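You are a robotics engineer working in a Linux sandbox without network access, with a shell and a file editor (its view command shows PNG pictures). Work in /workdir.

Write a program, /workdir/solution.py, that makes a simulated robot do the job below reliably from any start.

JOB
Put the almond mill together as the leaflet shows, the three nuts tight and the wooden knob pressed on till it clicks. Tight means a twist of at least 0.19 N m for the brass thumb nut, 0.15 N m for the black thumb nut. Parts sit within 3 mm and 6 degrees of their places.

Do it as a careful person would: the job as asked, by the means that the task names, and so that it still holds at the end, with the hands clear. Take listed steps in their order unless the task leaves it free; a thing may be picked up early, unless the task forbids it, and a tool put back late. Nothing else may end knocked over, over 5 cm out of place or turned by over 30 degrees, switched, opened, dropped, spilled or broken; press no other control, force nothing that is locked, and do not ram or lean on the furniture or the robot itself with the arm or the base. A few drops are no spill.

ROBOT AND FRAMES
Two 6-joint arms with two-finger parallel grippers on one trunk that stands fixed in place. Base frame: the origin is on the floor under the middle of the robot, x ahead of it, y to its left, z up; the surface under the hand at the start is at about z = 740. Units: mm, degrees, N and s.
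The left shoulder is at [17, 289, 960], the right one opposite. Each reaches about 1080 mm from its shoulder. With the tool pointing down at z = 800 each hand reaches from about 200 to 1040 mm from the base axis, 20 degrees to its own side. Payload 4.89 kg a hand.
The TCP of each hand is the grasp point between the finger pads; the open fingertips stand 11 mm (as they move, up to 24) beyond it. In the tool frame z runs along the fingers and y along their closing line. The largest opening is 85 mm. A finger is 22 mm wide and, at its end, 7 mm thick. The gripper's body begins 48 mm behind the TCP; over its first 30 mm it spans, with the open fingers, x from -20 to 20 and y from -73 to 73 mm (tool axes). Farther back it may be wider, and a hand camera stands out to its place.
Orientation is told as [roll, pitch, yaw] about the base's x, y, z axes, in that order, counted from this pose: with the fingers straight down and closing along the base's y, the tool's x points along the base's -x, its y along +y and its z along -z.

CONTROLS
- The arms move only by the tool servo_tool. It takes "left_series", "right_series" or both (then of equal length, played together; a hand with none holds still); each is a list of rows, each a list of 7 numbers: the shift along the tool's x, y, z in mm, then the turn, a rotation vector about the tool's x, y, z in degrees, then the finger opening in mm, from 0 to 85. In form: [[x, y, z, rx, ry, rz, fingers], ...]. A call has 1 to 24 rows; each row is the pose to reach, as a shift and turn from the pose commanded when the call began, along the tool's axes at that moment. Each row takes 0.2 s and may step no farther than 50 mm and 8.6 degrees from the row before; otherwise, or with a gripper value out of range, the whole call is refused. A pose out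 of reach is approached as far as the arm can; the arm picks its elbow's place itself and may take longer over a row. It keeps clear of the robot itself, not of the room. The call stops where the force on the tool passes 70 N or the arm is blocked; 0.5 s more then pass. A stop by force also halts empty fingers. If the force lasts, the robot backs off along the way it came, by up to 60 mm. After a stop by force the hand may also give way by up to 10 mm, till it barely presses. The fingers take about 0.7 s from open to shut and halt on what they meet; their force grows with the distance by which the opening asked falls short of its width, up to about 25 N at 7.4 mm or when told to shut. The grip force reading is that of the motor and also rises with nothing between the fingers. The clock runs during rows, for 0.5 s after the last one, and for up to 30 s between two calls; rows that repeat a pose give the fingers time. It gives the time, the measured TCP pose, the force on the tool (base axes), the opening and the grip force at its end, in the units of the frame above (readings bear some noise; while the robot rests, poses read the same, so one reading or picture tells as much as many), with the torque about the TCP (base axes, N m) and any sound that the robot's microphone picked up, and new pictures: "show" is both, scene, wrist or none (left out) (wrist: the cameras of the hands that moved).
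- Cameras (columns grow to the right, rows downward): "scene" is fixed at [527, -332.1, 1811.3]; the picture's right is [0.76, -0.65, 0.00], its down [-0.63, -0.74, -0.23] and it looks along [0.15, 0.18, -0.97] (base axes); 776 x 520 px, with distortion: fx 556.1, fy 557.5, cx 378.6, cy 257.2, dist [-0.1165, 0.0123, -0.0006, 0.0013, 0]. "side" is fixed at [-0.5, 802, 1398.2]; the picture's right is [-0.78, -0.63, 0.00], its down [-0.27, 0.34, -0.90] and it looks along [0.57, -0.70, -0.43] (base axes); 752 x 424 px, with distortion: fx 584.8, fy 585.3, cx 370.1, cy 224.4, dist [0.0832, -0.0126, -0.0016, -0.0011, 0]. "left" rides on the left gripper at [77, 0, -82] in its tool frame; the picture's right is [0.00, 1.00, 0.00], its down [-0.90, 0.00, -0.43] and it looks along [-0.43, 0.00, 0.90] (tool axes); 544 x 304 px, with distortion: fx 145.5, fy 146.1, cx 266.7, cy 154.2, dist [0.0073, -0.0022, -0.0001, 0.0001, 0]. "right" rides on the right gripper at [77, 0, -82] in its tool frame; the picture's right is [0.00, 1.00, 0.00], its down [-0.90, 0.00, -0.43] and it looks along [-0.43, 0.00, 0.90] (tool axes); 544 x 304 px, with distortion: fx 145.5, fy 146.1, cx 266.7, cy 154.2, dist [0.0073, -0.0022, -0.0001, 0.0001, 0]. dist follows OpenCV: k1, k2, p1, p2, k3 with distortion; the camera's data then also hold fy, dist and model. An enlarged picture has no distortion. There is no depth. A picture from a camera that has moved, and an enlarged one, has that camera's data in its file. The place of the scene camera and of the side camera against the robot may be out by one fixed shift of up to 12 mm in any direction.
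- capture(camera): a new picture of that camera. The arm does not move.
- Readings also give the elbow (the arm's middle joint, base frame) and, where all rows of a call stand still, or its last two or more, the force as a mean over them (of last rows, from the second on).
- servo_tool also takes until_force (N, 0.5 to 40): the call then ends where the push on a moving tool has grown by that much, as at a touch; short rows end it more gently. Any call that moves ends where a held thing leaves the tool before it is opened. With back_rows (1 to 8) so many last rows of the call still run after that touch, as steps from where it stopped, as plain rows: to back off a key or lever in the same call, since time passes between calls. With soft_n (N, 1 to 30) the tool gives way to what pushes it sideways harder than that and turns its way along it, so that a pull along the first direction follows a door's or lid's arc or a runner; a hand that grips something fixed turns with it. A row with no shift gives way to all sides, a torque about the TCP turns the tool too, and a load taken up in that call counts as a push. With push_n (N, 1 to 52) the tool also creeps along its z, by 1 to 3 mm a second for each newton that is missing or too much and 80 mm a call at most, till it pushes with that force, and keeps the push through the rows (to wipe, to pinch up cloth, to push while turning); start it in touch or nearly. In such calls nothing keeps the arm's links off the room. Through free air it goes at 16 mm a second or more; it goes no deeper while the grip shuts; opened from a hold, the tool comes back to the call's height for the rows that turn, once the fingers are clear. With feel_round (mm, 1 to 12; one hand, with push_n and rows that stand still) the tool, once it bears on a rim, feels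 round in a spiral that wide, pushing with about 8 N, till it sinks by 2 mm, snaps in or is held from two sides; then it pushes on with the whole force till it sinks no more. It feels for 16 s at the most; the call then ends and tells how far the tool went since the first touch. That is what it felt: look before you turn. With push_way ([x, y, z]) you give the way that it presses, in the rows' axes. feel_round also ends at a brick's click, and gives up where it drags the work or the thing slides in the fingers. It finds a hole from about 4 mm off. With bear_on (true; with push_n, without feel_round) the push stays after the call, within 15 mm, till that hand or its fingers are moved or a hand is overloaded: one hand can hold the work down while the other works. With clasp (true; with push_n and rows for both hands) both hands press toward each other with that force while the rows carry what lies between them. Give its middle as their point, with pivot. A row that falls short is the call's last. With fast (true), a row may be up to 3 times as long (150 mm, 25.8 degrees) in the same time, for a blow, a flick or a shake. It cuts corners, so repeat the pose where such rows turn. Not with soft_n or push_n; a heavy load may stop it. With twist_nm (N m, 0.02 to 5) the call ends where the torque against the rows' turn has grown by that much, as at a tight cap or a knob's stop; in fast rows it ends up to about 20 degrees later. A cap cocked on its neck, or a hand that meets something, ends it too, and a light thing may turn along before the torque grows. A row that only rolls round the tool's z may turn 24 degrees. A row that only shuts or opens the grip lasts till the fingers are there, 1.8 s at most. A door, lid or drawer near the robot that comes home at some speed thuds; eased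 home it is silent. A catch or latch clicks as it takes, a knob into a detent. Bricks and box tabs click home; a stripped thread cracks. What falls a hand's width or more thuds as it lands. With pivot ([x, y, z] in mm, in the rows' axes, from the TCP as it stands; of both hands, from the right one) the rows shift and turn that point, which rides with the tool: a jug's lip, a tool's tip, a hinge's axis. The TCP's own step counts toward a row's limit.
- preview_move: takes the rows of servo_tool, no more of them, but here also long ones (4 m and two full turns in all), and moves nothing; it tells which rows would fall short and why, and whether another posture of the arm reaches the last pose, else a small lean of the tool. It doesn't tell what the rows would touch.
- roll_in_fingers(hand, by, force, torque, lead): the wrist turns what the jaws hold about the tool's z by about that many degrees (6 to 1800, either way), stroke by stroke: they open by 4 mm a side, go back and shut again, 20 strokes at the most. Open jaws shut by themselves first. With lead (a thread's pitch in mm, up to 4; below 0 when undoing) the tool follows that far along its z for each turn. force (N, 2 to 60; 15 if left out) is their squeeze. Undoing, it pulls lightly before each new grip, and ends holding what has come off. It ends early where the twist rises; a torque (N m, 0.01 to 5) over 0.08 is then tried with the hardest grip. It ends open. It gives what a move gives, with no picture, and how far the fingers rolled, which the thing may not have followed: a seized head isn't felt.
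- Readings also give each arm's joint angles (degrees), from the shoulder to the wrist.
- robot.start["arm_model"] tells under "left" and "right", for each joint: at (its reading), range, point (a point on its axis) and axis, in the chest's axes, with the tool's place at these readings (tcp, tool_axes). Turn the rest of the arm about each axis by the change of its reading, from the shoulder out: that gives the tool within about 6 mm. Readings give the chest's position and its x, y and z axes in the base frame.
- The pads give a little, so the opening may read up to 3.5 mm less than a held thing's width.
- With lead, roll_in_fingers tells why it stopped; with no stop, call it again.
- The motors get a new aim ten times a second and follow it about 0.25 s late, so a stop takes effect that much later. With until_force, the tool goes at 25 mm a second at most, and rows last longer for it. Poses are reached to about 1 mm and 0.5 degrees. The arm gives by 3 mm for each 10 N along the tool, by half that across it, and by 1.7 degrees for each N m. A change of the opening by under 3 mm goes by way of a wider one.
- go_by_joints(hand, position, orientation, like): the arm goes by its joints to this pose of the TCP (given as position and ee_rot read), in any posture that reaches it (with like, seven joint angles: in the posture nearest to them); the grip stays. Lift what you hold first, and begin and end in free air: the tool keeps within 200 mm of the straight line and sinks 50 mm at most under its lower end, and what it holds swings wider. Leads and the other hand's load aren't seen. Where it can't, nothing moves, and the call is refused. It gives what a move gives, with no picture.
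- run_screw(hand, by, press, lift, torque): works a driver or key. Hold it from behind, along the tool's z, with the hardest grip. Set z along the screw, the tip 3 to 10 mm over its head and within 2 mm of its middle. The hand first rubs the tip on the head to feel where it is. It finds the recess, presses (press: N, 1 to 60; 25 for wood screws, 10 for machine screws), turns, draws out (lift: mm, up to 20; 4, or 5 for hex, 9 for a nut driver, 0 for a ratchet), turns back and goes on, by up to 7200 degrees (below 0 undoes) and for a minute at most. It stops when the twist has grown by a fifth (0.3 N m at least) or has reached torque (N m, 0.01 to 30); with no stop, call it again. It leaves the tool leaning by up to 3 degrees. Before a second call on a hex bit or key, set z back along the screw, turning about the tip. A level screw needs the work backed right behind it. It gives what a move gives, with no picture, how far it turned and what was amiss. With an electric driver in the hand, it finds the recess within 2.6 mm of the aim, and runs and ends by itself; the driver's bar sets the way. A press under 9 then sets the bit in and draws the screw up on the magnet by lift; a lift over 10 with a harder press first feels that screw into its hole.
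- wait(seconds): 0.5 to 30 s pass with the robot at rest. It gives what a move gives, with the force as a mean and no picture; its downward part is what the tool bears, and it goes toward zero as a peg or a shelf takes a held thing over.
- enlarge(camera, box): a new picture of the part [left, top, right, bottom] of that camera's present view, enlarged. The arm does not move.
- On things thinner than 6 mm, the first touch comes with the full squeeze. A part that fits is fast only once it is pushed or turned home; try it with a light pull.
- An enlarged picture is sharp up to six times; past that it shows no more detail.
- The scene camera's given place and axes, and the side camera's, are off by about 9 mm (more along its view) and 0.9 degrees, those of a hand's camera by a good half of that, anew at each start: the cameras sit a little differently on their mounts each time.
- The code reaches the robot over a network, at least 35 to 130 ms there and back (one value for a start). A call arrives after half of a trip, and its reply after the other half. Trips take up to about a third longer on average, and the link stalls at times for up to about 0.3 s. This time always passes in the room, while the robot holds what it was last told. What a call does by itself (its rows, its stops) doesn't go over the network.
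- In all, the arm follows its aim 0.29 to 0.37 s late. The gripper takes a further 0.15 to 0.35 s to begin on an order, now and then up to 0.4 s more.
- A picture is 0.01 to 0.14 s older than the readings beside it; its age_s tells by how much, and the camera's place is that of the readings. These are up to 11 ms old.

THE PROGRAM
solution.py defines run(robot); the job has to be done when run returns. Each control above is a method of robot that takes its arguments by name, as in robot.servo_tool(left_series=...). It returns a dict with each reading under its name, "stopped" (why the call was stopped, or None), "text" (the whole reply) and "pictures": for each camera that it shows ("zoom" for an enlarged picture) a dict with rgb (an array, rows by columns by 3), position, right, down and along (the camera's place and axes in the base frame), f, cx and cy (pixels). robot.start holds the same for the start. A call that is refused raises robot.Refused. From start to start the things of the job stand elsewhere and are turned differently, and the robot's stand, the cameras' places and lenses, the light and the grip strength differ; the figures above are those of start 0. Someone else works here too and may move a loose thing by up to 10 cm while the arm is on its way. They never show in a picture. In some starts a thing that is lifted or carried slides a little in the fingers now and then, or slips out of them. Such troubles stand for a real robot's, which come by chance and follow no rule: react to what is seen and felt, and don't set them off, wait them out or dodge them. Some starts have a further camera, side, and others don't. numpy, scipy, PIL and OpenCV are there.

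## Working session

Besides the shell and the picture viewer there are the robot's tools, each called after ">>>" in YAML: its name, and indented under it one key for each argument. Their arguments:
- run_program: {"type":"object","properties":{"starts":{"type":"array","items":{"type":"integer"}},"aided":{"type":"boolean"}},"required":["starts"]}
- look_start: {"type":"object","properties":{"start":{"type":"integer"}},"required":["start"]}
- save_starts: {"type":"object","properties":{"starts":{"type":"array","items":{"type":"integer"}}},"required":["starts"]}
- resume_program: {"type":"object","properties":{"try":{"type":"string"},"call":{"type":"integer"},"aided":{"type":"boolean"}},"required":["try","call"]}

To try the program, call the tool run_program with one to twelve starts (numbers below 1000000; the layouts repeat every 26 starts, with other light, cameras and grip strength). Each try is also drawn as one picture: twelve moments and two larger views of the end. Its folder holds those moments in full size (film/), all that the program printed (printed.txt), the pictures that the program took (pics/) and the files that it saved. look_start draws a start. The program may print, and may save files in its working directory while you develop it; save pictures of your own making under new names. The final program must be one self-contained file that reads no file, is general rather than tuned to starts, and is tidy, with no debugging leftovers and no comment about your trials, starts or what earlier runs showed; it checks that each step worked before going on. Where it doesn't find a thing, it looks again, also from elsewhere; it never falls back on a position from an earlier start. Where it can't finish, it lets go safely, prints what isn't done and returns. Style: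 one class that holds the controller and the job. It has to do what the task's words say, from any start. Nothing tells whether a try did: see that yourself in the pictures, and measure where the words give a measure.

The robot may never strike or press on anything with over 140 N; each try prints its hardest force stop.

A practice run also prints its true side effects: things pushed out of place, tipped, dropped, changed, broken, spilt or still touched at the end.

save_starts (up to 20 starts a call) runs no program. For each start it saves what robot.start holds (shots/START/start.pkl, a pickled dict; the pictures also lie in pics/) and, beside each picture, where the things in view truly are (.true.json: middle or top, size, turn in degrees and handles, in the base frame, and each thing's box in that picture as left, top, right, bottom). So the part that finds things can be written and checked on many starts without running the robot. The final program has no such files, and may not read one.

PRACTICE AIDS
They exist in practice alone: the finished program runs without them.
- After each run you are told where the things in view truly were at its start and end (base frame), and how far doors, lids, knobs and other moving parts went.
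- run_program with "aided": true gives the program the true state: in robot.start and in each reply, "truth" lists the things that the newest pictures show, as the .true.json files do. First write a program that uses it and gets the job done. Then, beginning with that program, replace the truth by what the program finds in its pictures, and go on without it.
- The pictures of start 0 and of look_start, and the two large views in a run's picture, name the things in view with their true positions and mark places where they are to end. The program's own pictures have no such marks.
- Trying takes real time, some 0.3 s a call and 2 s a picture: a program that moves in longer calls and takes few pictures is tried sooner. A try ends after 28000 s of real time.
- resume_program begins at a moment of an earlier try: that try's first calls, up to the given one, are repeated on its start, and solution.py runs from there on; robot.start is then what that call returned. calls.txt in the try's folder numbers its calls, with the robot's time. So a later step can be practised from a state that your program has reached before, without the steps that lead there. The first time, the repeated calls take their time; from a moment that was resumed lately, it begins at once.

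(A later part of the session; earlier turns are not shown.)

```bash
cd /workdir/dev; cat src/g_job.py | sed -n 1,400p
```

```text
    # ------------------------------------------------------------ bringing parts

    def movable(self):
        return [t for t in self.things if t.seat is None and not among(t.kind, (BLOCK, SPINDLE))]

    def blockers(self, cost, keep):
        """As few loose parts as must go for cost(things to ignore) to be finite. None if that would not help."""
        blockers = [t for t in self.movable() if t is not keep]
        if cost(blockers) == np.inf:
            return None
        for thing in sorted(blockers, key=lambda t: -t.kind.form.radius):
            rest = [t for t in blockers if t is not thing]
            blockers = rest if cost(rest) < np.inf else blockers
        return blockers

    def stuck(self, thing):
        """Whether not even a makeshift grip can get at the thing."""
        thing.cramped = thing.cramped or self.picking(thing) == np.inf
        return self.picking(thing) == np.inf

    def free_up(self, thing):
        """Sets aside the parts that keep the fingers from the thing or, if there are none, the thing itself."""
        if thing.rough and self.picking(thing) == np.inf and self.inspect(thing):
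            return
        blockers = self.blockers(partial(self.picking, thing), thing)
        if blockers is None or any(map(self.stuck, blockers)):
            thing.cramped = True
            blockers = self.blockers(partial(self.picking, thing), thing)
        for other in blockers or ():
            self.set_aside(other)
        if thing.cramped or not blockers:
            self.set_aside(thing)

    def fetch(self, thing, goals, place_cost, hands=SIDES):
        """Takes the thing in a grip that suits one of the goals, making room or setting it down elsewhere if need be."""
        for _ in range(8):
            plan = self.plan(thing, goals, place_cost, hands)
            if plan is None:
                self.free_up(thing)
            elif self.take(thing, plan):
                return plan
        raise Trouble(f"no way to take the {thing.kind.name}")

    def room_at(self, points, ignore):
        """How far each point is from the nearest thing."""
        return np.min([gap(solid, apply(inv(thing.pose), points)) for thing in [*self.room, *self.strangers, *self.things]
                       if not among(thing, ignore) for solid in thing.kind.form.solids], axis=0)

    def from_edge(self, points):
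        return -apply(inv(self.front_edge), points)[..., 0]

    def free_spots(self, thing):
        """A few places on the bench with room all round, best in the reach of both hands, the best first."""
        spots = lattice(np.arange(380, 860, 25), np.arange(-450, 260, 25), [self.table_height() + 4])
        reserved = [gap(BODY_AND_LANE, apply(inv(at), spots)) for at in [self.body.pose, *self.track]]
        room = np.min([self.room_at(spots, [thing]), self.from_edge(spots) - 30, *reserved], axis=0) - thing.kind.form.radius
        away = length((spots - apply(thing.pose, thing.kind.form.middle))[:, :2])
        cost = away / 8 + length(spots[:, :2] - [560, -40]) / 8 - np.minimum(room, 80) + 100 * (away < 40)
        for hand in SIDES:
            cost += 60 * (self.posture(hand, [shift(*spot + 70 * UP) @ DOWN for spot in spots]).reach < 3)
        chosen = []
        for k in np.argsort(cost):
            if room[k] > 15 and len(chosen) < 4 and all(length(spots[k] - spot) > 90 for spot in chosen):
                chosen.append(spots[k] - [0, 0, 4])
        return chosen

    @staticmethod
    def resting(kind, rest, spot):
        """The poses in which a part can lie on the spot in this way."""
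        return [lying(kind, rest, spot, yaw) @ spin(a) for yaw in range(0, 360, 30)
                for a in range(0, 360, 15 if kind.grip_x is None and not stands(rest) else 360)]

    def set_aside(self, thing):
        """Moves a part to a free spot, as near to upright as one grip can bring it."""
        if self.stuck(thing) and thing.rough:
            self.inspect(thing)
        thing.tried.append(thing.pose)
        for rest, spot in product(thing.kind.rests, self.free_spots(thing)):
            goals = [at for at in self.resting(thing.kind, rest, spot)
                     if stands(at) or all(at[:3, 2] @ old[:3, 2] < 0.8 for old in thing.tried)]
            for _ in range(3):
                plan = self.plan(thing, goals, self.lowering_cost(thing, 50))
                if plan is None:
                    break
                if self.take(thing, plan):
                    return self.put_down(plan.hand, plan.goal)
        self.shove(thing)

    def shove(self, thing):
        """Pushes a part that no grip can get at out into the open, with the shut fingers."""
        def cost(choice):
            hand, way, turn = choice
            swept, tool = np.vstack([points + k * way for k in (0.25, 0.5, 0.75, 1)]), behind(way, turn)
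            if self.room_at(swept, [thing]).min() < min(room - 2.5, 4) or self.from_edge(swept).min() < 30:
                return np.inf
            return (crowding(self.gaps(hand, [raised(tool, h) for h in (0, 30, 60, 100)], 0, care=0.4))
                    + crowding(self.gaps(hand, [shift(*k * way) @ tool for k in span(0.5, 0.25) + 0.5], 0, ignore=[thing], care=0.4))
                    + max(0.0, 45 - self.room_at(points + way, [thing]).min()) / 4 + length(way) / 50)

        def behind(way, turn):
            back = np.min((points - middle) @ unit(way)) - 18
            return pointing([*(middle + back * unit(way))[:2], points[:, 2].min() + 2.5 + finger_tip(0)], bearing(way) + turn)

        points, middle = apply(thing.pose, thing.kind.form.skin), apply(thing.pose, thing.kind.form.middle)
        room, along = self.room_at(points, [thing]).min(), bearing(thing.pose[:3, 2 * (thing.kind.grip_x is None)])
        ways = [spin(along + a)[:3, 0] * d for a in range(0, 360, 90 if thing.kind.leanings else 45) for d in (60, 110, 170)]
        hand, way, turn = cheapest(product(SIDES, ways, range(0, 360, 90)), cost, f"no way to move the {thing.kind.name}")
        self.park(self.other(hand))
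        self.travel(hand, raised(behind(way, turn), 100), 0)
        if self.touch(hand, behind(way, turn), 5) or self.touch(hand, shift(*way) @ self.tool(hand), 6):
            self.exits[hand] = [self.tool(hand)[:3, 3] + 100 * UP]
            raise Trouble(f"the {thing.kind.name} does not slide")
        self.line(hand, shift(*-8 * unit(way)) @ self.tool(hand))
        self.line(hand, raised(self.tool(hand), 100))
        self.exits[hand] = []
        thing.pose, thing.cramped, thing.rough = shift(*way - 8 * unit(way)) @ thing.pose, False, True

    def put_back(self, hand):
        """Sets what the hand holds down on a free spot, aslant if the grip allows nothing better."""
        def cost(goal):
            askew = abs(self.holding(hand, goal)[2, 1])
            return lowering(hand, goal, inv(thing.held)) + length(untwist(inv(thing.pose) @ goal)[3:]) / 60 + 5 * askew

        thing = self.load[hand]
        lowering = self.lowering_cost(thing, 50)
        for rest, spot in product(thing.kind.rests + thing.kind.leanings, self.free_spots(thing)):
            goal = min(self.resting(thing.kind, rest, spot), key=cost)
            if cost(goal) < np.inf:
                return self.put_down(hand, goal)
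        raise Trouble(f"no place to set the {thing.kind.name} down")

    def holding(self, hand, at):
        """The tool pose that holds the load at this pose."""
        return at @ inv(self.load[hand].held)

    def put_down(self, hand, goal):
        self.travel(hand, self.holding(hand, raised(goal, 45)))
        self.check_hold(hand, least=0)
        if not self.touch(hand, self.holding(hand, raised(goal, 8)), 6):
            self.touch(hand, self.holding(hand, raised(goal, -2)), 4, 3)
        thing = self.load[hand]
        self.let_go(hand, 50)
        thing.pose, thing.cramped, thing.rough = goal, False, True

    def loose(self, kind):
        """The loose part of this kind that is easiest to bring to the body."""
        found = self.on_bench(kind) or self.search_for(kind)
        return min(found, key=lambda t: (len(found) > 1 and self.picking(t) == np.inf,
                                         length((t.pose - self.body.pose)[:3, 3]) - 1000 * t.pose[2, 2]))

    def built(self, kind):
        return next(t for t in self.things if t.kind is kind and t.seat is not None)

    def hold_over(self, hand, seat, lift):
        """Carries the load to lift mm over its seat and takes fresh bearings there."""
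        self.travel(hand, self.holding(hand, raised(self.body.pose @ seat, lift)))
        self.find_mill(hand)
        self.check_hold(hand)
        self.tare(hand)

    def bring(self, kind, seat, lift, upright=False):
        """Fetches a part and holds it over its seat. Returns the hand and the seat, turned as it suits."""
        thing = self.loose(kind)
        rolled = kind is SPINDLE and not stands(thing.pose)
        goals = [self.body.pose @ seat @ spin(a) for a in range(0, 360, 15 if rolled else kind.turns or 15)]
        plan = self.fetch(thing, goals, self.lowering_cost(thing, lift, upright))
        seat = inv(self.body.pose) @ plan.goal
        self.hold_over(plan.hand, seat, lift)
        return plan.hand, seat

    # ------------------------------------------------------------ feeling parts into place

    def tare(self, hand):
        self.call("wait", seconds=0.5)
        self.free_force[hand] = self.force(hand)

    def aim(self, hand, goal, point=(0, 0, 0), back=UP):
        """Brings a point of the tool to its place, as exactly as the joints resolve across the way back."""
        self.line(hand, shift(*3 * back) @ goal)
        for k in range(4):
            miss = apply(goal, point) - apply(self.tool(hand), point)
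            if k and length(np.cross(miss, back)) < 0.3:
                break
            self.line(hand, shift(*miss + 2 * (k % 2) * back) @ self.tool(hand))

    def probe(self, hand, step):
        """Moves the tool by so little that it cannot press hard, and returns the push that it then meets."""
        goal = shift(*step) @ self.tool(hand)
        self.play(hand, self.between(hand, [self.tool(hand), goal], 3) + [goal] * 2)
        return (self.free_force[hand] - self.force(hand)) @ unit(step)

    def to_go(self, hand, at, back=UP):
        """How far the load still is from this pose, along the way back."""
        return (self.load[hand].pose - at)[:3, 3] @ back

    def advance(self, hand, at, short, back=UP):
        """Moves the load straight on until it is short mm from this pose."""
        for _ in range(4):
            way = self.to_go(hand, at, back) - short
            if way < 2 or not self.touch(hand, shift(*-way * back) @ self.tool(hand), 6):
                return
            if (self.force(hand) - self.free_force[hand]) @ back > 5:
                break
        raise Trouble(f"the {self.load[hand].kind.name} met something")

    def feel_past(self, hand, at, catch, turns=(), back=UP):
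        """Eases the load past a rim that lies catch mm before its place, and returns that place as it was felt."""
        thing = self.load[hand]
        across = unit(np.cross(back, [0.6, 0.8, 0] if back[2] else UP))
        ring = [np.cos(a) * across + np.sin(a) * np.cross(back, across) for a in np.radians([0, 180, 60, 240, 120, 300])]
        tries = [np.zeros(6), *([0, 0, 0, 0, 0, a] for a in turns), *([*r * d, 0, 0, 0] for r in (0.9, 1.8) for d in ring)]
        self.advance(hand, at, catch + 6, back)
        steers = 3
        while tries:
            change = tries.pop(0)
            tried = nudged(at, change)
            self.aim(hand, self.holding(hand, shift(*(catch + 2.5) * back) @ tried), thing.held[:3, 3], back)
            step = self.to_go(hand, at, back) - catch + 1.6
            for _ in range(4):
                if self.probe(hand, -step * back) > 4.2:
                    break
                if self.to_go(hand, at, back) < catch - 2.8:
                    return tried
                step = 2.0
            sideways = np.cross(back, np.cross(self.force(hand) - self.free_force[hand], back))
            self.say("  caught", thing.kind.name, self.n, catch, np.array(change, float), round(self.to_go(hand, at, back), 1), self.force(hand) - self.free_force[hand], self.true_off(thing, at))  # DEV
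            if steers and length(sideways) > 1.5:
                steers -= 1
                tries.insert(0, np.add(change, [*unit(sideways), 0, 0, 0]))
            self.line(hand, shift(*7 * back) @ self.tool(hand))
            self.check_hold(hand)
        raise Trouble(f"the {thing.kind.name} does not go on")

    def press_home(self, hand, at, back=UP, push=2.0):
        """Takes the load the last of the way and makes sure that it bears on its seat with this push."""
        self.advance(hand, at, 3, back)
        step = self.to_go(hand, at, back) + 1.0
        for _ in range(2 + round(push / 2)):
            if self.probe(hand, -step * back) > push:
                break
            step = 1.4
        if not -2 - push / 2 < self.to_go(hand, at, back) < 2:
            raise Trouble(f"the {self.load[hand].kind.name} does not reach its seat")

    def settle(self, thing, seat):
        """Counts the thing as part of the mill, at this pose on the body."""
        thing.seat, thing.pose, thing.margin = seat, self.body.pose @ seat, 1.0
        thing.stage = thing.stage or self.stage

    def check_seated(self, hand, thing):
        """Looks whether the part is in its place, and notes how the spindle's squares are turned."""
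        def fit_turned(angle):
            at = self.fit_on_level(view, thing, 3, 6 * (kind.turns == 90), thing.pose @ spin(angle)).pose
            sigma = [1, 1, 1, 1, 1, 2 * bool(kind.turns)]
            return refine(view, self.edges(view, thing, at), partial(in_space, at), sigma, (6, 4, 2.5, 2))

        kind = thing.kind
        view = self.look_at(hand, thing, 8, 1.5 * KNURL_BLUR)
        fit = max(map(fit_turned, range(0, 90, 10 if kind is SPINDLE else 90)), key=lambda fit: fit.support)
        off = untwist(inv(thing.pose) @ fit.pose)
        self.say("  seen", kind.name, off, round(fit.support, 2), fit.count, self.true_off(thing, thing.pose))  # DEV
        if fit.support < 0.3 or abs(off[2]) > 2.5:
            raise Trouble(f"the {kind.name} is not in its place")
        if kind is SPINDLE:
            self.settle(thing, thing.seat @ spin(off[5]))

    def lower_onto(self, kind, seat, entry, catches, turns=()):
        """Lowers a part onto its seat. It is clear entry mm above that, and could catch at the heights given."""
        hand, seat = self.bring(kind, seat, entry + 25)
        thing, at = self.load[hand], self.body.pose @ seat
        self.line(hand, self.holding(hand, raised(at, entry + 6)))
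        for catch in catches:
            at = self.feel_past(hand, at, catch, turns if catch == catches[-1] else ())
        self.press_home(hand, at)
        self.let_go(hand, entry + 35)
        self.settle(thing, seat @ spin(untwist(inv(self.body.pose @ seat) @ at)[5]))
        return hand, thing

    def stack(self, kind, seat, entry, catches, turns=()):
        thing = self.left_on_mill(kind, seat, entry)
        off = thing and untwist(inv(self.body.pose @ seat) @ thing.pose)
        if thing and abs(off[2]) < 2:
            self.settle(thing, seat @ spin(off[5]))
        else:
            self.check_seated(*self.lower_onto(kind, seat, entry, catches, turns))

    # ------------------------------------------------------------ the drawer

    def drawer_cost(self, drawer, ignore=()):
        """A place_cost for bringing the drawer down before its slot and sliding it half in."""
        def cost(hand, goal, grip):
            stroke = [goal @ shift(x, 0, z) @ grip for x, z in ((-91, 60), (-91, 30), (-91, 2), (-65, 2), (-36, 2))]
            if self.posture(hand, stroke).room.min() < 0:
                return np.inf
            load = Rec(kind=DRAWER, held=inv(grip))
            return (crowding(self.gaps(hand, stroke, release_opening(DRAWER.width), ignore=[drawer, *ignore]))
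                    + crowding(self.gaps(hand, stroke, DRAWER.width, load, ignore=[drawer, self.body, *ignore]))
                    + 1.5 * (grip[0, 0] < 0))
        return cost

    def slide_mill(self, suits):
        """Slides the body away from what stands before its slot, to where suits(things to ignore) is finite."""
        def way_cost(way):
            swept = np.vstack([footprint + k * way for k in np.linspace(0.2, 1, 5)])
            if self.room_at(swept, [body, *self.movable()]).min() < 5 or self.from_edge(swept).min() < 40:
                return np.inf
            self.move_body(shift(*way - 15 * unit(way)) @ start)
            least = suits(self.movable())
            self.move_body(start)
            return least + length(way) / 30

        def grip_cost(choice):
            hand, tool = choice
            stroke = [shift(*k * way + h * UP) @ tool for k in (0, 0.5, 1) for h in (0, 60, 130)]
            return (crowding(self.gaps(hand, stroke, FULL_OPENING, ignore=[body]))
                    + self.pick_cost(hand, body, inv(start) @ tool))

        body, start = self.body, self.body.pose
        footprint = apply(start, lattice(span(85, 17), span(60, 15), [3]))
        ways = [(start @ spin(a))[:3, 1] * d for a in (0, 30, -30) for d in range(40, 220, 20)]
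        way = cheapest(ways, way_cost, "no place for the mill with room before its slot")
        self.track = [shift(*k * way) @ start for k in (0.5, 1)]
        for thing in self.movable():
            points = apply(thing.pose, thing.kind.form.skin)
            if min(cdist(footprint + k * way, points).min() for k in (0.5, 1)) < 22:
                self.set_aside(thing)
        self.track = []
        socket = apply(start, [0, 0, BODY.floor + finger_tip(BODY.width)])
        tools = [pointing(socket, bearing(way) + a) for a in (90, -90, 65, -65, 115, -115)]
        hand, tool = cheapest(product(SIDES, tools), grip_cost, "no way to take hold of the mill body")
        self.park(self.other(hand))
        self.travel(hand, raised(tool, 130), self.open_for(body, inv(start) @ tool))
        self.find_mill(hand)
        self.close_on(hand, body, body.pose @ inv(start) @ tool, 130 * UP, BODY.width)
        self.touch(hand, shift(*way) @ self.tool(hand), 35)
        self.exits[hand] = [self.tool(hand)[:3, 3] + 130 * UP]
        self.let_go(hand, 130)
        self.move_body(pose([*body.pose[:2, 3], start[2, 3]], bearing(start[:3, 0])))
        self.find_body()

    def make_room_for(self, drawer):
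        def cost(ignore):
            home, sliding = self.body.pose @ DRAWER_SEAT, self.drawer_cost(drawer, ignore)
            return min(sliding(hand, home, grip.at) for hand in SIDES for grip in grips)

        grips = self.grips(make_thing(DRAWER, self.body.pose @ DRAWER_SEAT))[:6]
        if self.blockers(cost, drawer) is None:
            self.slide_mill(cost)
        for thing in self.blockers(cost, drawer) or ():
            self.set_aside(thing)

    def slide_drawer_in(self):
        drawer = self.loose(DRAWER)
        self.make_room_for(drawer)
        hand = self.fetch(drawer, [self.body.pose @ DRAWER_SEAT], self.drawer_cost(drawer)).hand
        self.hold_over(hand, DRAWER_SEAT @ shift(-91), 60)
        at = self.body.pose @ DRAWER_SEAT @ shift(z=3.1)
        back = -at[:3, 0]
        self.line(hand, self.holding(hand, at @ shift(-91, 0, 45)))
        self.advance(hand, at @ shift(-91), 0)
        self.exits[hand].insert(0, self.tool(hand)[:3, 3])
        at = self.feel_past(hand, at, 83.3, back=back)
        self.advance(hand, at, 36, back)
        self.probe(hand, -2 * UP)
        self.let_go(hand, 55)
        self.exits[hand] = []
        self.settle(drawer, DRAWER_SEAT @ shift(-36))

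    def find_drawer(self, hand):
        """Looks at how far the drawer stands out of its slot."""
        drawer = self.built(DRAWER)
        self.find_mill(hand)
        view, at = self.look_at(hand, drawer, 8), drawer.pose
        fit = match(view, self.edges(view, drawer, at), [at], span(8, 0.5)[:, None] * at[:3, 0], 0.5,
                    in_space, [2, 0.7, 0.5, 0.3, 1, 1])
        if fit.support < 0.4:
            raise Trouble("the flour drawer is not in its slot")
        self.settle(drawer, inv(self.body.pose) @ fit.pose)
        self.say("  drawer", untwist(inv(DRAWER_SEAT) @ drawer.seat), fit.support)  # DEV
        return -(inv(DRAWER_SEAT) @ drawer.seat)[0, 3]

    def shut_drawer(self):
        """Takes the drawer by its knob and eases it home."""
        def cost(choice):
            hand, grip = choice
            stroke = [drawer.pose @ shift(z=45) @ grip, drawer.pose @ grip, self.body.pose @ DRAWER_SEAT @ grip]
            return (crowding(self.gaps(hand, stroke, 30, ignore=[drawer])) + 3 * (1 + grip[2, 2])
                    + length((stroke[0] - self.tool(hand))[:3, 3]) / 300 + 0.5 * (grip[0, 0] > 0))

        drawer = self.built(DRAWER)
        grips = [pointing((-22, 0, 20.8), around, sign * tilt) @ shift(z=8 - finger_tip(DRAWER_KNOB))
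                 for tilt in (0, 15, 30, 45) for around, sign in ((0, 1), (180, -1))]
        hand, grip = cheapest(product(SIDES, grips), cost, "no way to reach the drawer's knob")
        self.park(self.other(hand))
        self.travel(hand, raised(drawer.pose @ grip, 45), 30)
        self.find_drawer(hand)
        self.close_on(hand, drawer, drawer.pose @ grip, 45 * UP, DRAWER_KNOB)
        self.tare(hand)
        home = self.body.pose @ DRAWER_SEAT
        self.press_home(hand, home, -home[:3, 0], 7.5)
```

```bash
cd /workdir/dev; cat src/g_job.py | sed -n 400,760p
```

```text
        self.press_home(hand, home, -home[:3, 0], 7.5)
        self.let_go(hand, 45)
        self.settle(drawer, DRAWER_SEAT)
        if self.find_drawer(hand) > 1.8:
            raise Trouble("the flour drawer is not shut")

    def fit_drawer(self):
        drawer = self.left_on_mill(DRAWER, DRAWER_SEAT, 45, np.array([0.0, -1.0, 0.0]))
        if drawer:
            self.settle(drawer, inv(self.body.pose) @ drawer.pose)
        else:
            self.slide_drawer_in()
        self.shut_drawer()

    # ------------------------------------------------------------ the nuts

    def start_nut(self, hand, seat, entry, thread):
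        """Slips the nut over its stud as far as the thread, and centres the open fingers round it."""
        nut, at = self.load[hand], self.body.pose @ seat
        self.line(hand, self.holding(hand, raised(at, entry + 6)))
        self.press_home(hand, raised(self.feel_past(hand, at, entry), thread))
        self.let_go(hand, 3)
        self.settle(nut, seat)
        self.aim(hand, self.nut_grip(nut, bearing(-self.tool(hand)[:3, 0]), thread))
        return nut

    def reach_round(self, hand, nut, height=0.0):
        """Brings the open fingers round a nut that is height mm up its stud."""
        grip = self.nut_grip(nut, self.posture(hand, [self.nut_grip(nut, 0)]).heading[0], height)
        self.travel(hand, raised(grip, 45), nut.kind.width + 10)
        if self.touch(hand, grip, 6):
            raise Trouble(f"the fingers do not get round the {nut.kind.name}")

    @staticmethod
    def nut_grip(nut, yaw, height=0.0):
        return pointing(apply(nut.pose, [0, 0, height + nut.kind.floor + finger_tip(nut.kind.width)]), yaw)

    def tighten(self, hand, nut, torque):
        """Runs the nut down in long strokes of the wrist, then pulls it up to well over the torque."""
        width = nut.kind.width
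        for _ in range(12):
            self.wind_back(hand)
            self.set_fingers(hand, width - 6)
            if abs(self.width(hand) - width) > 3:
                raise Trouble(f"the {nut.kind.name} is not between the fingers")
            feed = np.clip((self.tool(hand) - self.nut_grip(nut, 0))[2, 3], 0, PITCH * STROKE / 360)
            tight = self.roll(hand, STROKE, feed, twist_nm=0.08)["stopped"] and self.pull_up(hand, torque)
            self.set_fingers(hand, width + 8)
            if tight:
                return
        raise Trouble(f"the {nut.kind.name} does not get tight")

    def wind_back(self, hand):
        self.roll(hand, self.posture(hand, [self.tool(hand)]).roll[0] - STROKE / 2)

    def pull_up(self, hand, torque):
        """Twists a seated nut harder, and tells whether it has taken more than the torque."""
        reply = self.call("roll_in_fingers", hand=hand, by=200, torque=torque + 0.08, lead=PITCH)
        self.opening[hand] = self.width(hand)
        if "torque asked" in (reply["stopped"] or ""):
            return True
        # A weak grip slips on the knurl short of that margin: a slow stroke shows what the nut does bear.
        self.wind_back(hand)
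        self.set_fingers(hand, 0)
        return bool(self.roll(hand, 70, step=3, twist_nm=torque + 0.025)["stopped"])

    def nut_on_stud(self, kind, seat):
        """A nut that is on its stud already, with how far up; else None and 0."""
        nut = self.left_on_mill(kind, seat, 10)
        height = nut and (inv(self.body.pose @ seat) @ nut.pose)[2, 3]
        if not nut or height > 8.5:
            return None, 0.0
        self.settle(nut, seat)
        return nut, max(height, 0.0)

    def fit_brass_nut(self, post):
        seat = shift(post, 0, 152)
        nut, height = self.nut_on_stud(BRASS_NUT, seat)
        if nut:
            turning = self.lowering_cost(nut, 40)
            hand = cheapest(SIDES, lambda h: turning(h, self.nut_grip(nut, 0), shift()) - SIDES[h] * nut.pose[1, 3] / 1000,
                            "no hand reaches the brass thumb nut")
            self.park(self.other(hand))
            self.reach_round(hand, nut, height)
        else:
            hand, seat = self.bring(BRASS_NUT, seat, 36, upright=True)
            nut = self.start_nut(hand, seat, 11, 6)
        self.tighten(hand, nut, BRASS_TORQUE)
        self.line(hand, raised(self.tool(hand), 45))
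        self.find_mill(hand)
        self.check_seated(hand, nut)

    # ------------------------------------------------------------ crank, black nut and knob

    @staticmethod
    def drooping(at, turn, droop):
        """A level crank's pose turned about the spindle and tipped over the collar's rim."""
        return at @ spin(turn) @ pose((14, 0, 0), pitch=droop) @ shift(-14)

    def plan_steadying(self, at, play=3):
        """The best way to hold the far end of the crank at this pose while the other hand turns the black nut."""
        def cost(choice):
            hand, grip = choice
            turner, hub = self.other(hand), apply(at, [0, 0, 38])
            ends = [at, *(self.drooping(at, turn, CRANK_DROOP) for turn in (play, -play))]
            stroke = [end @ grip @ shift(z=-d) for end in ends for d in (0, 25, 50)]
            own = crowding(self.gaps(hand, stroke, 36, ignore=[t for t in self.things if t.kind is CRANK]))
            if own == np.inf:
                return own
            heading = self.posture(turner, [pointing(hub, 0)]).heading[0]
            sweep = [pointing(hub + h * UP, heading + a) for a in span(160, 20) for h in (0, 30)]
            return own + crowding(self.gaps(turner, sweep, 38, ignore=self.mill(), beside=stroke[0])) + 3 * (1 + grip[2, 2])

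        grips = [pointing((74, 0, 3.7), around, sign * tilt) @ shift(z=12 - finger_tip(CRANK.width))
                 for tilt in (55, 65, 75) for around, sign in ((0, -1), (180, 1))]
        return min((Rec(cost=cost(c), hand=c[0], grip=c[1]) for c in product(SIDES, grips)), key=lambda p: p.cost)

    def swing_crank(self):
        """Turns the loose crank by its hub, without passing a brass nut, to where a hand can get at its far end."""
        def turn_cost(turn):
            return self.plan_steadying(crank.pose @ spin(turn), 6).cost + abs(turn) / 60

        def grip_cost(choice):
            hand, tool = choice
            stroke = [raised(tool, h) @ spin(-k * turn) for k in (0, 0.5, 1) for h in (0, 45)]
            return crowding(self.gaps(hand, stroke, 34, ignore=[crank])) + length((tool - self.tool(hand))[:3, 3]) / 400

        crank = self.built(CRANK)
        angle = bearing(crank.seat[:3, 0])
        turn = cheapest(np.copysign(np.arange(45, 140, 10), angle) - angle, turn_cost, "no hand could steady the crank")
        tools = [crank.pose @ pointing((0, 0, 2.5 + finger_tip(CRANK.width)), around) for around in (0, 180)]
        hand, tool = cheapest(product(SIDES, tools), grip_cost, "no way to reach the crank's hub")
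        self.park(self.other(hand))
        self.travel(hand, raised(tool, 45), 34)
        self.close_on(hand, crank, tool, 45 * UP, CRANK.width)
        self.roll(hand, -turn, step=8, twist_nm=0.4)
        self.let_go(hand, 70)
        self.set_crank(angle + turn)
        self.find_crank(hand, 30)
        self.park(hand)

    def fit_crank(self):
        square_end = self.built(SPINDLE).seat @ shift(z=123.5)
        seats = sorted((square_end @ spin(a) for a in range(0, 360, 90)),
                       key=lambda s: abs(wrap(bearing(s[:3, 0]) - ROOMY_BEARING)))
        self.placing = [(CRANK.form, seat) for seat in seats]
        if among(CRANK, self.missing()):
            hand, crank = self.look_over(apply(self.body.pose @ square_end, [0, 0, 40])), make_thing(CRANK, shift())
            self.settle(crank, seats[0])
            self.things.append(crank)
            try:
                self.find_crank(hand, 190)
                return
            except Trouble:
                self.things.pop()
        seat = next((s for s in seats if self.plan_steadying(self.body.pose @ s, 6).cost < np.inf), seats[0])
        hand, _ = self.lower_onto(CRANK, seat, 20, [19, 6.8], turns=(10, -10, 20, -20, 30, -30))
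        self.find_crank(hand, 20)

    def set_crank(self, angle):
        self.settle(self.built(CRANK), pose((0, 0, self.built(CRANK).seat[2, 3]), angle))
        for knob in (t for t in self.mill() if t.kind is KNOB):
            self.settle(knob, self.built(CRANK).seat @ KNOB_ON_CRANK)

    def find_crank(self, hand, turn):
        """Looks at how the crank is turned, and returns its pose as it droops and leans with the spindle."""
        crank = self.built(CRANK)
        drooping = partial(self.drooping, crank.pose)
        view = self.look(hand, np.vstack([apply(drooping(a, 0), CRANK.form.skin) for a in span(turn, 30)]), 12)
        shifts = level_shifts(2.4, 0.8)
        droops = [0, 1.5] if any(t.kind is BLACK_NUT for t in self.mill()) else np.arange(0, CRANK_DROOP + 4, 2)
        at, _ = max((search(view, self.edges(view, crank, drooping(around, np.mean(droops))),
                            [drooping(*x) for x in lattice(around + span(10, 1), droops)], shifts, 0.8)
                     for around in span(turn - 10, 20)), key=lambda pair: pair[1])
        fit = match(view, self.edges(view, crank, at), [at @ pose(pitch=a, yaw=b) for a, b in lattice(span(2, 1), span(1, 1))],
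                    lattice(span(1.8, 0.6), span(1.8, 0.6), span(0.6, 0.6)), 0.6, in_space, [1, 1, 0.5, 1, 2, 2])
        self.say("  crank", untwist(inv(crank.pose) @ fit.pose), round(fit.support, 2), fit.count, self.true_off(crank, fit.pose))  # DEV
        if fit.support < 0.45:
            self.stage = crank.stage
            raise Trouble("the crank is not on the spindle")
        self.set_crank(bearing((inv(self.body.pose) @ fit.pose)[:3, 0]))
        return fit.pose

    def steady_crank(self, helper, grip, drooping):
        """Takes hold of the crank's far end and lifts it level."""
        crank, tool = self.built(CRANK), drooping @ grip
        self.travel(helper, tool @ shift(z=-50), 36)
        crank.pose = drooping
        self.close_on(helper, crank, tool, -50 * tool[:3, 2], CRANK.width)
        self.line(helper, self.holding(helper, self.body.pose @ crank.seat), 3)

    def fit_black_nut(self):
        """One hand holds the crank level, so that the spindle cannot turn, while the other screws the nut on."""
        seat = shift(z=180.4)
        nut, height = self.nut_on_stud(BLACK_NUT, seat)
        if self.plan_steadying(self.built(CRANK).pose).cost == np.inf:
            self.swing_crank()
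        steady = self.plan_steadying(self.built(CRANK).pose)
        if steady.cost == np.inf:
            raise Trouble("no hand could steady the crank")
        hand, helper = self.other(steady.hand), steady.hand
        if nut:
            self.park(helper)
            self.travel(hand, self.nut_grip(nut, 0, 70), 40)
            self.steady_crank(helper, steady.grip, self.find_crank(hand, 20))
            self.reach_round(hand, nut, height)
        else:
            nut = self.loose(BLACK_NUT)
            goals = [self.body.pose @ seat @ spin(a) for a in range(0, 360, 15)]
            seat = inv(self.body.pose) @ self.fetch(nut, goals, self.lowering_cost(nut, 37, upright=True), [hand]).goal
            self.hold_over(hand, seat, 70)
            self.steady_crank(helper, steady.grip, self.find_crank(hand, 20))
            self.hold_over(hand, seat, 37)
            self.start_nut(hand, seat, 12.2, 7.3)
        self.tighten(hand, nut, BLACK_TORQUE)
        self.line(hand, raised(self.tool(hand), 45))
        self.let_go(helper, 0)
        self.line(helper, self.tool(helper) @ shift(z=-50))
        self.park(helper)
        self.find_mill(hand)
        self.check_seated(hand, nut)

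    def turn_crank(self):
        """Turns the crank, by the black nut, to where the leaflet shows it."""
        nut = self.built(BLACK_NUT)
        hand = self.look_over(nut.pose[:3, 3])
        for _ in range(4):
            self.find_crank(hand, 30)
            turn = wrap(CRANK_BEARING - bearing(self.built(CRANK).seat[:3, 0]))
            if abs(turn) < 3:
                return
            turn = np.clip(turn, -140, 140)
            self.reach_round(hand, nut)
            self.set_fingers(hand, nut.kind.width - 6)
            stuck = self.roll(hand, -turn, twist_nm=0.1)["stopped"]
            self.set_fingers(hand, nut.kind.width + 10)
            self.line(hand, raised(self.tool(hand), 70))
            if stuck:
                break
            self.set_crank(bearing(self.built(CRANK).seat[:3, 0]) + turn)
        raise Trouble("the crank does not turn to its place")

    def fit_knob(self):
        seat = self.built(CRANK).seat @ KNOB_ON_CRANK
        knob, self.heard = self.left_on_mill(KNOB, seat, 17), ""
        if knob is None:
            hand, seat = self.bring(KNOB, seat, 42)
            knob, at = self.load[hand], self.body.pose @ seat
            at[:3, 3] = (self.find_crank(hand, 20) @ KNOB_ON_CRANK)[:3, 3]
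            self.line(hand, self.holding(hand, raised(at, 23)))
            at = self.feel_past(hand, at, 16.6)
            self.advance(hand, at, 6)
            for _ in range(7):
                if self.heard or self.probe(hand, -2 * UP) > 13:
                    break
            self.let_go(hand, 60)
        self.settle(knob, self.built(CRANK).seat @ KNOB_ON_CRANK)
        if not self.heard:
            self.thumb_home(knob)
        hand = self.look_over(apply(knob.pose, KNOB.form.middle))
        self.find_crank(hand, 20)
        self.check_seated(hand, knob)

    def thumb_home(self, knob):
        """Presses on the knob's top with the shut fingers."""
        hand = self.look_over(apply(knob.pose, KNOB.form.middle))
        top = apply(knob.pose, [0, 0, KNOB.form.hi[2] + finger_tip(0)])
        tool = pointing(top, self.posture(hand, [pointing(top, 0)]).heading[0])
        self.travel(hand, raised(tool, 30), 0)
        self.touch(hand, raised(tool, -12), 22, 2)
        self.line(hand, raised(tool, 30))

    # ------------------------------------------------------------ the whole job

    def steps(self):
        """The leaflet's steps in their order."""
        def cone():
            self.stack(CONE, self.built(SPINDLE).seat @ shift(z=19.2), 124, [104, 18],
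                       turns=[sign * angle for angle in range(5, 45, 5) for sign in (1, -1)])

        return [
            ("finding the parts", lambda: None),
            ("the drawer", self.fit_drawer),
            ("the lower bush", lambda: self.stack(BUSH, shift(z=47.5), 8, [7.3])),
            ("the spindle", lambda: self.stack(SPINDLE, pose((0, 0, 49.5), ROOMY_BEARING), 15, [14])),
            ("the cone", cone),
            ("the ring", lambda: self.stack(RING, shift(z=55.5), 137, [5])),
            ("the hopper", lambda: self.stack(HOPPER, shift(z=77.5), 115, [7.5])),
            ("the bridge", lambda: self.stack(BRIDGE, shift(z=144), 49, [18])),
            ("the first brass nut", lambda: self.fit_brass_nut(POST)),
            ("the second brass nut", lambda: self.fit_brass_nut(-POST)),
            ("the upper bush", lambda: self.stack(BUSH, shift(z=144), 49, [28.3, 7.3])),
            ("the red collar", lambda: self.stack(COLLAR, shift(z=161), 32, [11.3])),
            ("the crank", self.fit_crank),
            ("the black nut", self.fit_black_nut),
            ("turning the crank", self.turn_crank),
            ("the knob", self.fit_knob),
            ("turning the crank back", self.turn_crank),
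        ]

    def back_out(self, hand):
        """Takes a hand out of the work the way it came. It lets go of what is part of the mill or sticks there."""
        thing = self.load[hand]
        if thing and thing.seat is not None:
            self.let_go(hand, 0)
        elif not thing and self.width(hand) > self.opening[hand] + 1:
            self.set_fingers(hand, min(self.width(hand) + 8, FULL_OPENING))
        while self.exits[hand]:
            goal = shift(*self.exits[hand].pop(0) - self.tool(hand)[:3, 3]) @ self.tool(hand)
            if length((goal - self.tool(hand))[:3, 3]) > 3 and self.touch(hand, goal, 10, 20) and self.load[hand]:
                self.let_go(hand, 60)
                self.exits[hand] = []

    def withdraw(self):
        """Backs both hands out of the work, sets down what they hold and parks them."""
        for hand in sorted(SIDES, key=lambda h: -self.tool(h)[2, 3]):
            self.back_out(hand)
        for hand in sorted(SIDES, key=lambda h: bool(self.load[h])):
            if self.load[hand]:
                self.put_back(hand)
            self.park(hand)

    def leave(self):
        """Ends with empty hands, clear of the work."""
        for _ in range(3):
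            try:
                return self.withdraw()
            except (Trouble, self.robot.Refused) as trouble:
                print(f"While leaving: {trouble}")
                for hand in SIDES:
                    if self.load[hand]:
                        self.touch(hand, raised(self.tool(hand), self.table_height() - self.tool(hand)[2, 3]), 3)
                        self.let_go(hand, 60)

    def run(self):
        steps = self.steps()
        troubles, unsure = [0] * len(steps), self.body is None
        while self.stage < len(steps) and max(troubles) < ATTEMPTS:
            stage = self.stage
            try:
                if unsure:
                    self.withdraw()
                    self.survey()
                unsure = False
                steps[stage][1]()
                self.say("done", steps[stage][0], self.n, round(self.readings["clock"]))  # DEV
                self.stage, self.placing = stage + 1, []
            except (Trouble, self.robot.Refused) as trouble:
                print(f"Trouble with {steps[stage][0]}: {trouble}")
                self.say("  at", self.n, self.where())  # DEV
                troubles[stage] += 1
                unsure = True
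            if self.stop_here():  # DEV
                return  # DEV
        self.leave()
        undone = [name for name, _ in steps[self.stage:]]
        print("Not done: " + ", ".join(undone) if undone else "The mill is put together.")
```

```bash
cd /workdir/dev; cat src/f_find.py
```

```text
    # ------------------------------------------------------------ finding things

    def chart_bench(self, camera):
        """A map of the bench from the scene camera or a hand's, with the robot's arms struck out."""
        size, views = self.lens[camera].size, []
        eye = self.tool(camera) @ self.mount[camera] if camera in SIDES else None
        for corner in lattice(*(np.linspace(0, side * (1 - TILE), 3) for side in size)):
            reply = self.call("enlarge", camera=camera, box=[*corner.tolist(), *(corner + TILE * size).tolist()])
            views.append(make_view(reply["pictures"]["zoom"], eye))
        chart = make_map(views, self.table_height())
        mark_wood(chart)
        self.strike_arms(chart, 6)
        return chart

    def strike_arms(self, chart, rim):
        for hand in SIDES:
            strike_out(chart, gripper(round(self.width(hand))), self.tool(hand), rim)
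            arm = self.posture(hand, [self.tool(hand)])
            for ball, radius in zip(arm.balls[0], arm.radii):
                if ball[2] + 2 * radius < chart.camera[2, 3]:
                    strike_out(chart, Rec(solids=[cylinder(radius, -radius, radius)]), shift(*ball), rim)

    def missing(self):
        """The kinds of the kit whose place is not known."""
        kinds = list(KIT)
        for thing in self.things:
            kinds.pop([kind is thing.kind for kind in kinds].index(True))
        return kinds

    def on_bench(self, kind):
        return [t for t in self.things if t.kind is kind and t.seat is None]

    def mill(self):
        return [t for t in self.things if t.seat is not None]

    def corrected(self, form, at):
        """A pose by the scene camera, less that camera's error, which changes evenly over the bench."""
        if not self.scene_errors:
            return at
        places, errors = np.array(self.scene_errors).transpose(1, 0, 2)
        terms = np.c_[np.ones(len(places)), (places - apply(at, form.middle))[:, :2] / 125]
        fit = np.vstack([errors[0], np.zeros((2, 3))])
        for _ in range(6):
            weighed = terms.T / (1 + (length(errors - terms @ fit) / 3) ** 2)
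            fit = np.linalg.solve(weighed @ terms + np.diag([0, 1, 1]), weighed @ errors)
        return shift(*-fit[0]) @ at

    def sight(self, thing):
        """Takes the thing's pose as one that the scene camera gave."""
        thing.sighted, thing.pose = thing.pose, self.corrected(thing.kind.form, thing.pose)
        return thing

    def confirm(self, thing, at):
        """Takes a thing's pose from a close look, and learns from it how far off the scene camera is there."""
        if thing.sighted is not None:
            seen, true = (apply(p, thing.kind.form.middle) for p in (thing.sighted, at))
            self.scene_errors.append((seen, (seen - true) * [1, 1, 0]))
        thing.pose, thing.sighted, thing.rough = at, None, False
        for other in [*self.room, *self.strangers, *self.things]:
            if other.sighted is not None:
                other.pose = self.corrected(other.kind.form, other.sighted)

    def survey(self):
        """Finds the room, the mill and every loose part with the scene camera."""
        for hand in SIDES:
            self.park(hand)
        chart = self.chart_bench("scene")
        if not self.room:
            walls = [fixture([box(0, 500, -2000, 2000, 0, 1500)], wall_pose(chart, heading), 12) for heading in (0, -90)]
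            self.room = [self.sight(thing) for thing in [make_thing(LEAFLET, find_leaflet(chart), 10), *walls]]
            self.front_edge = wall_pose(chart, 180)
        for thing in [self.room[0], *self.foreign]:
            strike_out(chart, thing.kind.form, thing.sighted, 8)
        self.things = [t for t in self.mill() if t is self.body or t.stage < self.stage]
        carried = [(t.kind.form, t.seat) for t in self.things if t is not self.body]
        found = find_parts(chart, self.missing() + [BODY] * bool(self.body), carried + self.placing, self.misses)
        self.things += [self.sight(make_thing(s.kind, s.pose)) for s in found if s.kind is not BODY]
        sighted = next((s.pose for s in found if s.kind is BODY), None)
        covers = [(form, sighted @ seat) for form, seat in carried if sighted is not None]
        self.hints = [make_thing(s.kind, s.pose) for s in self.found_on_tops(chart, found, covers)]
        if sighted is None and self.body:
            for thing in self.mill():
                strike_out(chart, thing.kind.form, thing.pose, 45)
        self.strike_arms(chart, 45)
        self.strangers = self.foreign + [self.sight(fixture([solid], at, 3)) for solid, at in strangers(chart)]
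        if len(found) == len(KIT) and not self.foreign:
            self.foreign = [t for t in self.strangers if t.kind.form.hi[2] < 100]
        self.say("survey", [k.name for k in self.missing()], [(t.pose[:2, 3].round(), t.kind.form.hi.round()) for t in self.strangers if t.pose[1, 3] < 330])  # DEV
        self.locate_mill(sighted)

    def found_on_tops(self, chart, known, covers):
        """Sightings of missing parts that lie on the body or the block or lean on it, the surest first."""
        wanted, found = [kind for kind in self.missing() if not among(kind, (BODY, BLOCK))], []
        for (base, top), thing in product(TOPS, known):
            if thing.kind is base and wanted:
                piece = top_of(chart, base, top, thing.pose, covers + [(t.kind.form, t.pose) for t in known if t is not thing])
                found += find_parts(piece, wanted, (), self.misses, LEAST_WORTH / 3)
        return sorted(found, key=lambda s: -s.worth)

    def locate_mill(self, sighted):
        """Finds the body exactly, unless the scene camera shows it where it is known to be."""
        if self.body is None:
            self.body = self.search_for(BODY)[0] if sighted is None else make_thing(BODY, sighted)
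            self.body.seat, self.body.margin = shift(), 0.7
            self.things = [self.body, *(t for t in self.things if t is not self.body)]
        elif sighted is not None:
            off = untwist(inv(self.body.pose) @ self.corrected(BODY.form, sighted))
            if length(off[:2]) < 4 and abs(wrap(off[5], 180)) < 2.5 and len(self.calibrated) == len(SIDES):
                return
        if sighted is not None:
            self.move_body(self.corrected(BODY.form, sighted))
        self.find_body()
        for hand in SIDES:
            if hand not in self.calibrated:
                self.calibrate(hand)
                self.park(hand)
        if sighted is not None:
            self.body.sighted = sighted
            self.confirm(self.body, self.body.pose)

    def vantage(self, target, heights):
        """A hand, and a pose clear of everything, from which its camera looks down on the target from one of the heights."""
        def cost(choice):
            hand, tool = choice
            return (crowding(self.gaps(hand, [tool], FULL_OPENING) - 25) + length((tool - self.tool(hand))[:3, 3]) / 200
                    + length((tool @ CAMERA_MOUNT)[:2, 3] - target[:2]) / 50 + tool[2, 3] / 50)

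        places = lattice(target[0] - np.array([0, 60, 120, 200, 300]), [target[1], 0.75 * target[1]],
                         self.table_height() + np.array(heights))
        choices = [(hand, pointing(place, yaw)) for hand, place, yaw in product(SIDES, places, (0, 180))]
        return cheapest(choices, cost, "no place to look from")

    def find_body(self):
        """Looks from well above at where the body stands, and which way round."""
        body, rough = self.body, self.body.pose
        hand, tool = self.vantage(rough[:3, 3], [320])
        self.park(self.other(hand))
        self.travel(hand, tool, FULL_OPENING)
        view = self.look_at(hand, body, 50)
        fits = []
        for at in (rough, rough @ spin(180)):
            self.move_body(at)
            fits.append(self.fit_on_level(view, body, 45, 4))
        fit = fits[int(fits[1].support > fits[0].support + 0.04)]
        self.move_body(fit.pose)
        if fit.support < 0.4:
            raise Trouble("the mill body is not where it was")
        if not self.scene_errors:
            body.sighted = rough
            self.confirm(body, fit.pose)
        if self.calibrated:
            self.travel(hand, raised(tool, -40))
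            self.find_mill(hand)
        self.park(hand)

    def inspect(self, thing):
        """Goes to look at a loose part from above. False if no hand can get there."""
        points = apply(thing.pose, thing.kind.form.skin)
        try:
            hand, tool = self.vantage(points.mean(0), points[:, 2].max() - self.table_height() + np.array([90, 140, 200]))
        except Trouble:
            return False
        self.park(self.other(hand))
        self.travel(hand, tool, FULL_OPENING)
        self.find_loose(hand, thing)
        return True

    def look_over(self, point):
        """Brings an empty hand to where its camera sees this point of the mill closely, and returns the hand."""
        def cost(choice):
            hand, turn, tool = choice
            return (crowding(self.gaps(hand, [tool], 40) - 10) + abs(turn) / 90 + length(tool[:3, 3] - point) / 40
                    + length((tool - self.tool(hand))[:3, 3]) / 400)

        front = bearing(self.body.pose[:3, 1])
        choices = [(hand, turn, pointing(point, front + turn, tilt) @ shift(z=-distance)) for hand in SIDES
                   for turn in (0, 40, -40, 180) for tilt in (0, 20) for distance in (65, 100, 150)]
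        hand, _, tool = cheapest(choices, cost, "no place to look at the mill from")
        self.park(self.other(hand))
        self.travel(hand, tool, 40)
        self.find_mill(hand)
        return hand

    def support_needed(self, view, kind, at):
        """The support that a part at this pose needs: well over that of the mill's edges which it would hide."""
        edges = self.mill_edges(view)
        behind = hidden(view, apply(self.body.pose, edges.points), [(kind.form, at, -1.0)])
        edges = Rec(points=edges.points[behind], tangents=edges.tangents[behind])
        bare = refine(view, edges, partial(on_plane, self.body.pose), [0.4, 0.4, 0.1, 0.1])
        return max(bare.support + 0.25, 0.4 if bare.count > 25 else 0.55)

    def fit_on_way(self, view, thing, seat, reach, back):
        """The fit of a part on its seat or, where that is clearly better, up to reach mm before it."""
        def best(depths, play):
            shifts = np.vstack([level_shifts(1.4, 0.7) + d * way for d in span(play, 0.7)])
            poses = [shift(*depth * way) @ self.body.pose @ seat @ spin(turn) for depth, turn in product(depths, turns)]
            return max((match(view, self.edges(view, thing, at), [at], shifts, 0.7, in_space, [1, 1, 0.5, 3, 3, 4])
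                        for at in poses), key=lambda fit: fit.support)

        way, turns = self.body.pose[:3, :3] @ back, range(0, 90, 15 if thing.kind.turns == 90 else 90)
        seated, short = best([0], 0), best(np.arange(5, reach + 5, 10), 5)
        return short if short.support > seated.support + 0.06 else seated

    def left_on_mill(self, kind, seat, reach, back=UP):
        """A part that was lost sight of and has come to rest on its seat or up to reach mm before it, or None."""
        self.placing = [(kind.form, seat)]
        if not among(kind, self.missing()):
            return None
        thing = make_thing(kind, self.body.pose @ seat, 1.0)
        stretch = np.vstack([apply(shift(*d * back) @ seat, kind.form.skin) for d in (0, reach)])
        hand = self.look_over(apply(self.body.pose, (stretch.min(0) + stretch.max(0)) / 2))
        view = self.look(hand, apply(self.body.pose, stretch), 8, 1.3 * KNURL_BLUR)
        fit = self.fit_on_way(view, thing, seat, reach, back)
        self.say("  left on mill", kind.name, untwist(inv(thing.pose) @ fit.pose), round(fit.support, 2), fit.count, self.support_needed(view, kind, fit.pose))  # DEV
        if fit.support < self.support_needed(view, kind, fit.pose):
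            return None
        thing.pose = fit.pose
        self.things.append(thing)
        return thing

    def search_for(self, kind):
        """Looks over the bench with the hands' cameras, from place after place, until a part of this kind shows."""
        self.things += [self.sight(t) for t in self.hints if t.kind is kind][:1]
        self.hints = []
        for place in LOOKOUTS:
            if self.on_bench(kind):
                break
            hand, tool = self.vantage(np.array(place), [360])
            self.park(self.other(hand))
            self.travel(hand, tool, FULL_OPENING)
            chart = self.chart_bench(hand)
            for thing in [self.room[0], *self.things]:
                strike_out(chart, thing.kind.form, thing.pose, 8)
            for thing in self.foreign:
                strike_out(chart, thing.kind.form, thing.pose, 15)
            for sighting in chain(find_parts(chart, self.missing()), self.found_on_tops(chart, list(self.things), [])):
                self.things.append(make_thing(sighting.kind, sighting.pose))
                middle = apply(sighting.pose, sighting.kind.form.middle)
                self.strangers = [t for t in self.strangers if gap(t.kind.form.solids[0], apply(inv(t.pose), middle)) > 10]
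        if not self.on_bench(kind):
            self.foreign = []
            raise Trouble(f"no {kind.name} is in sight")
        return self.on_bench(kind)
```

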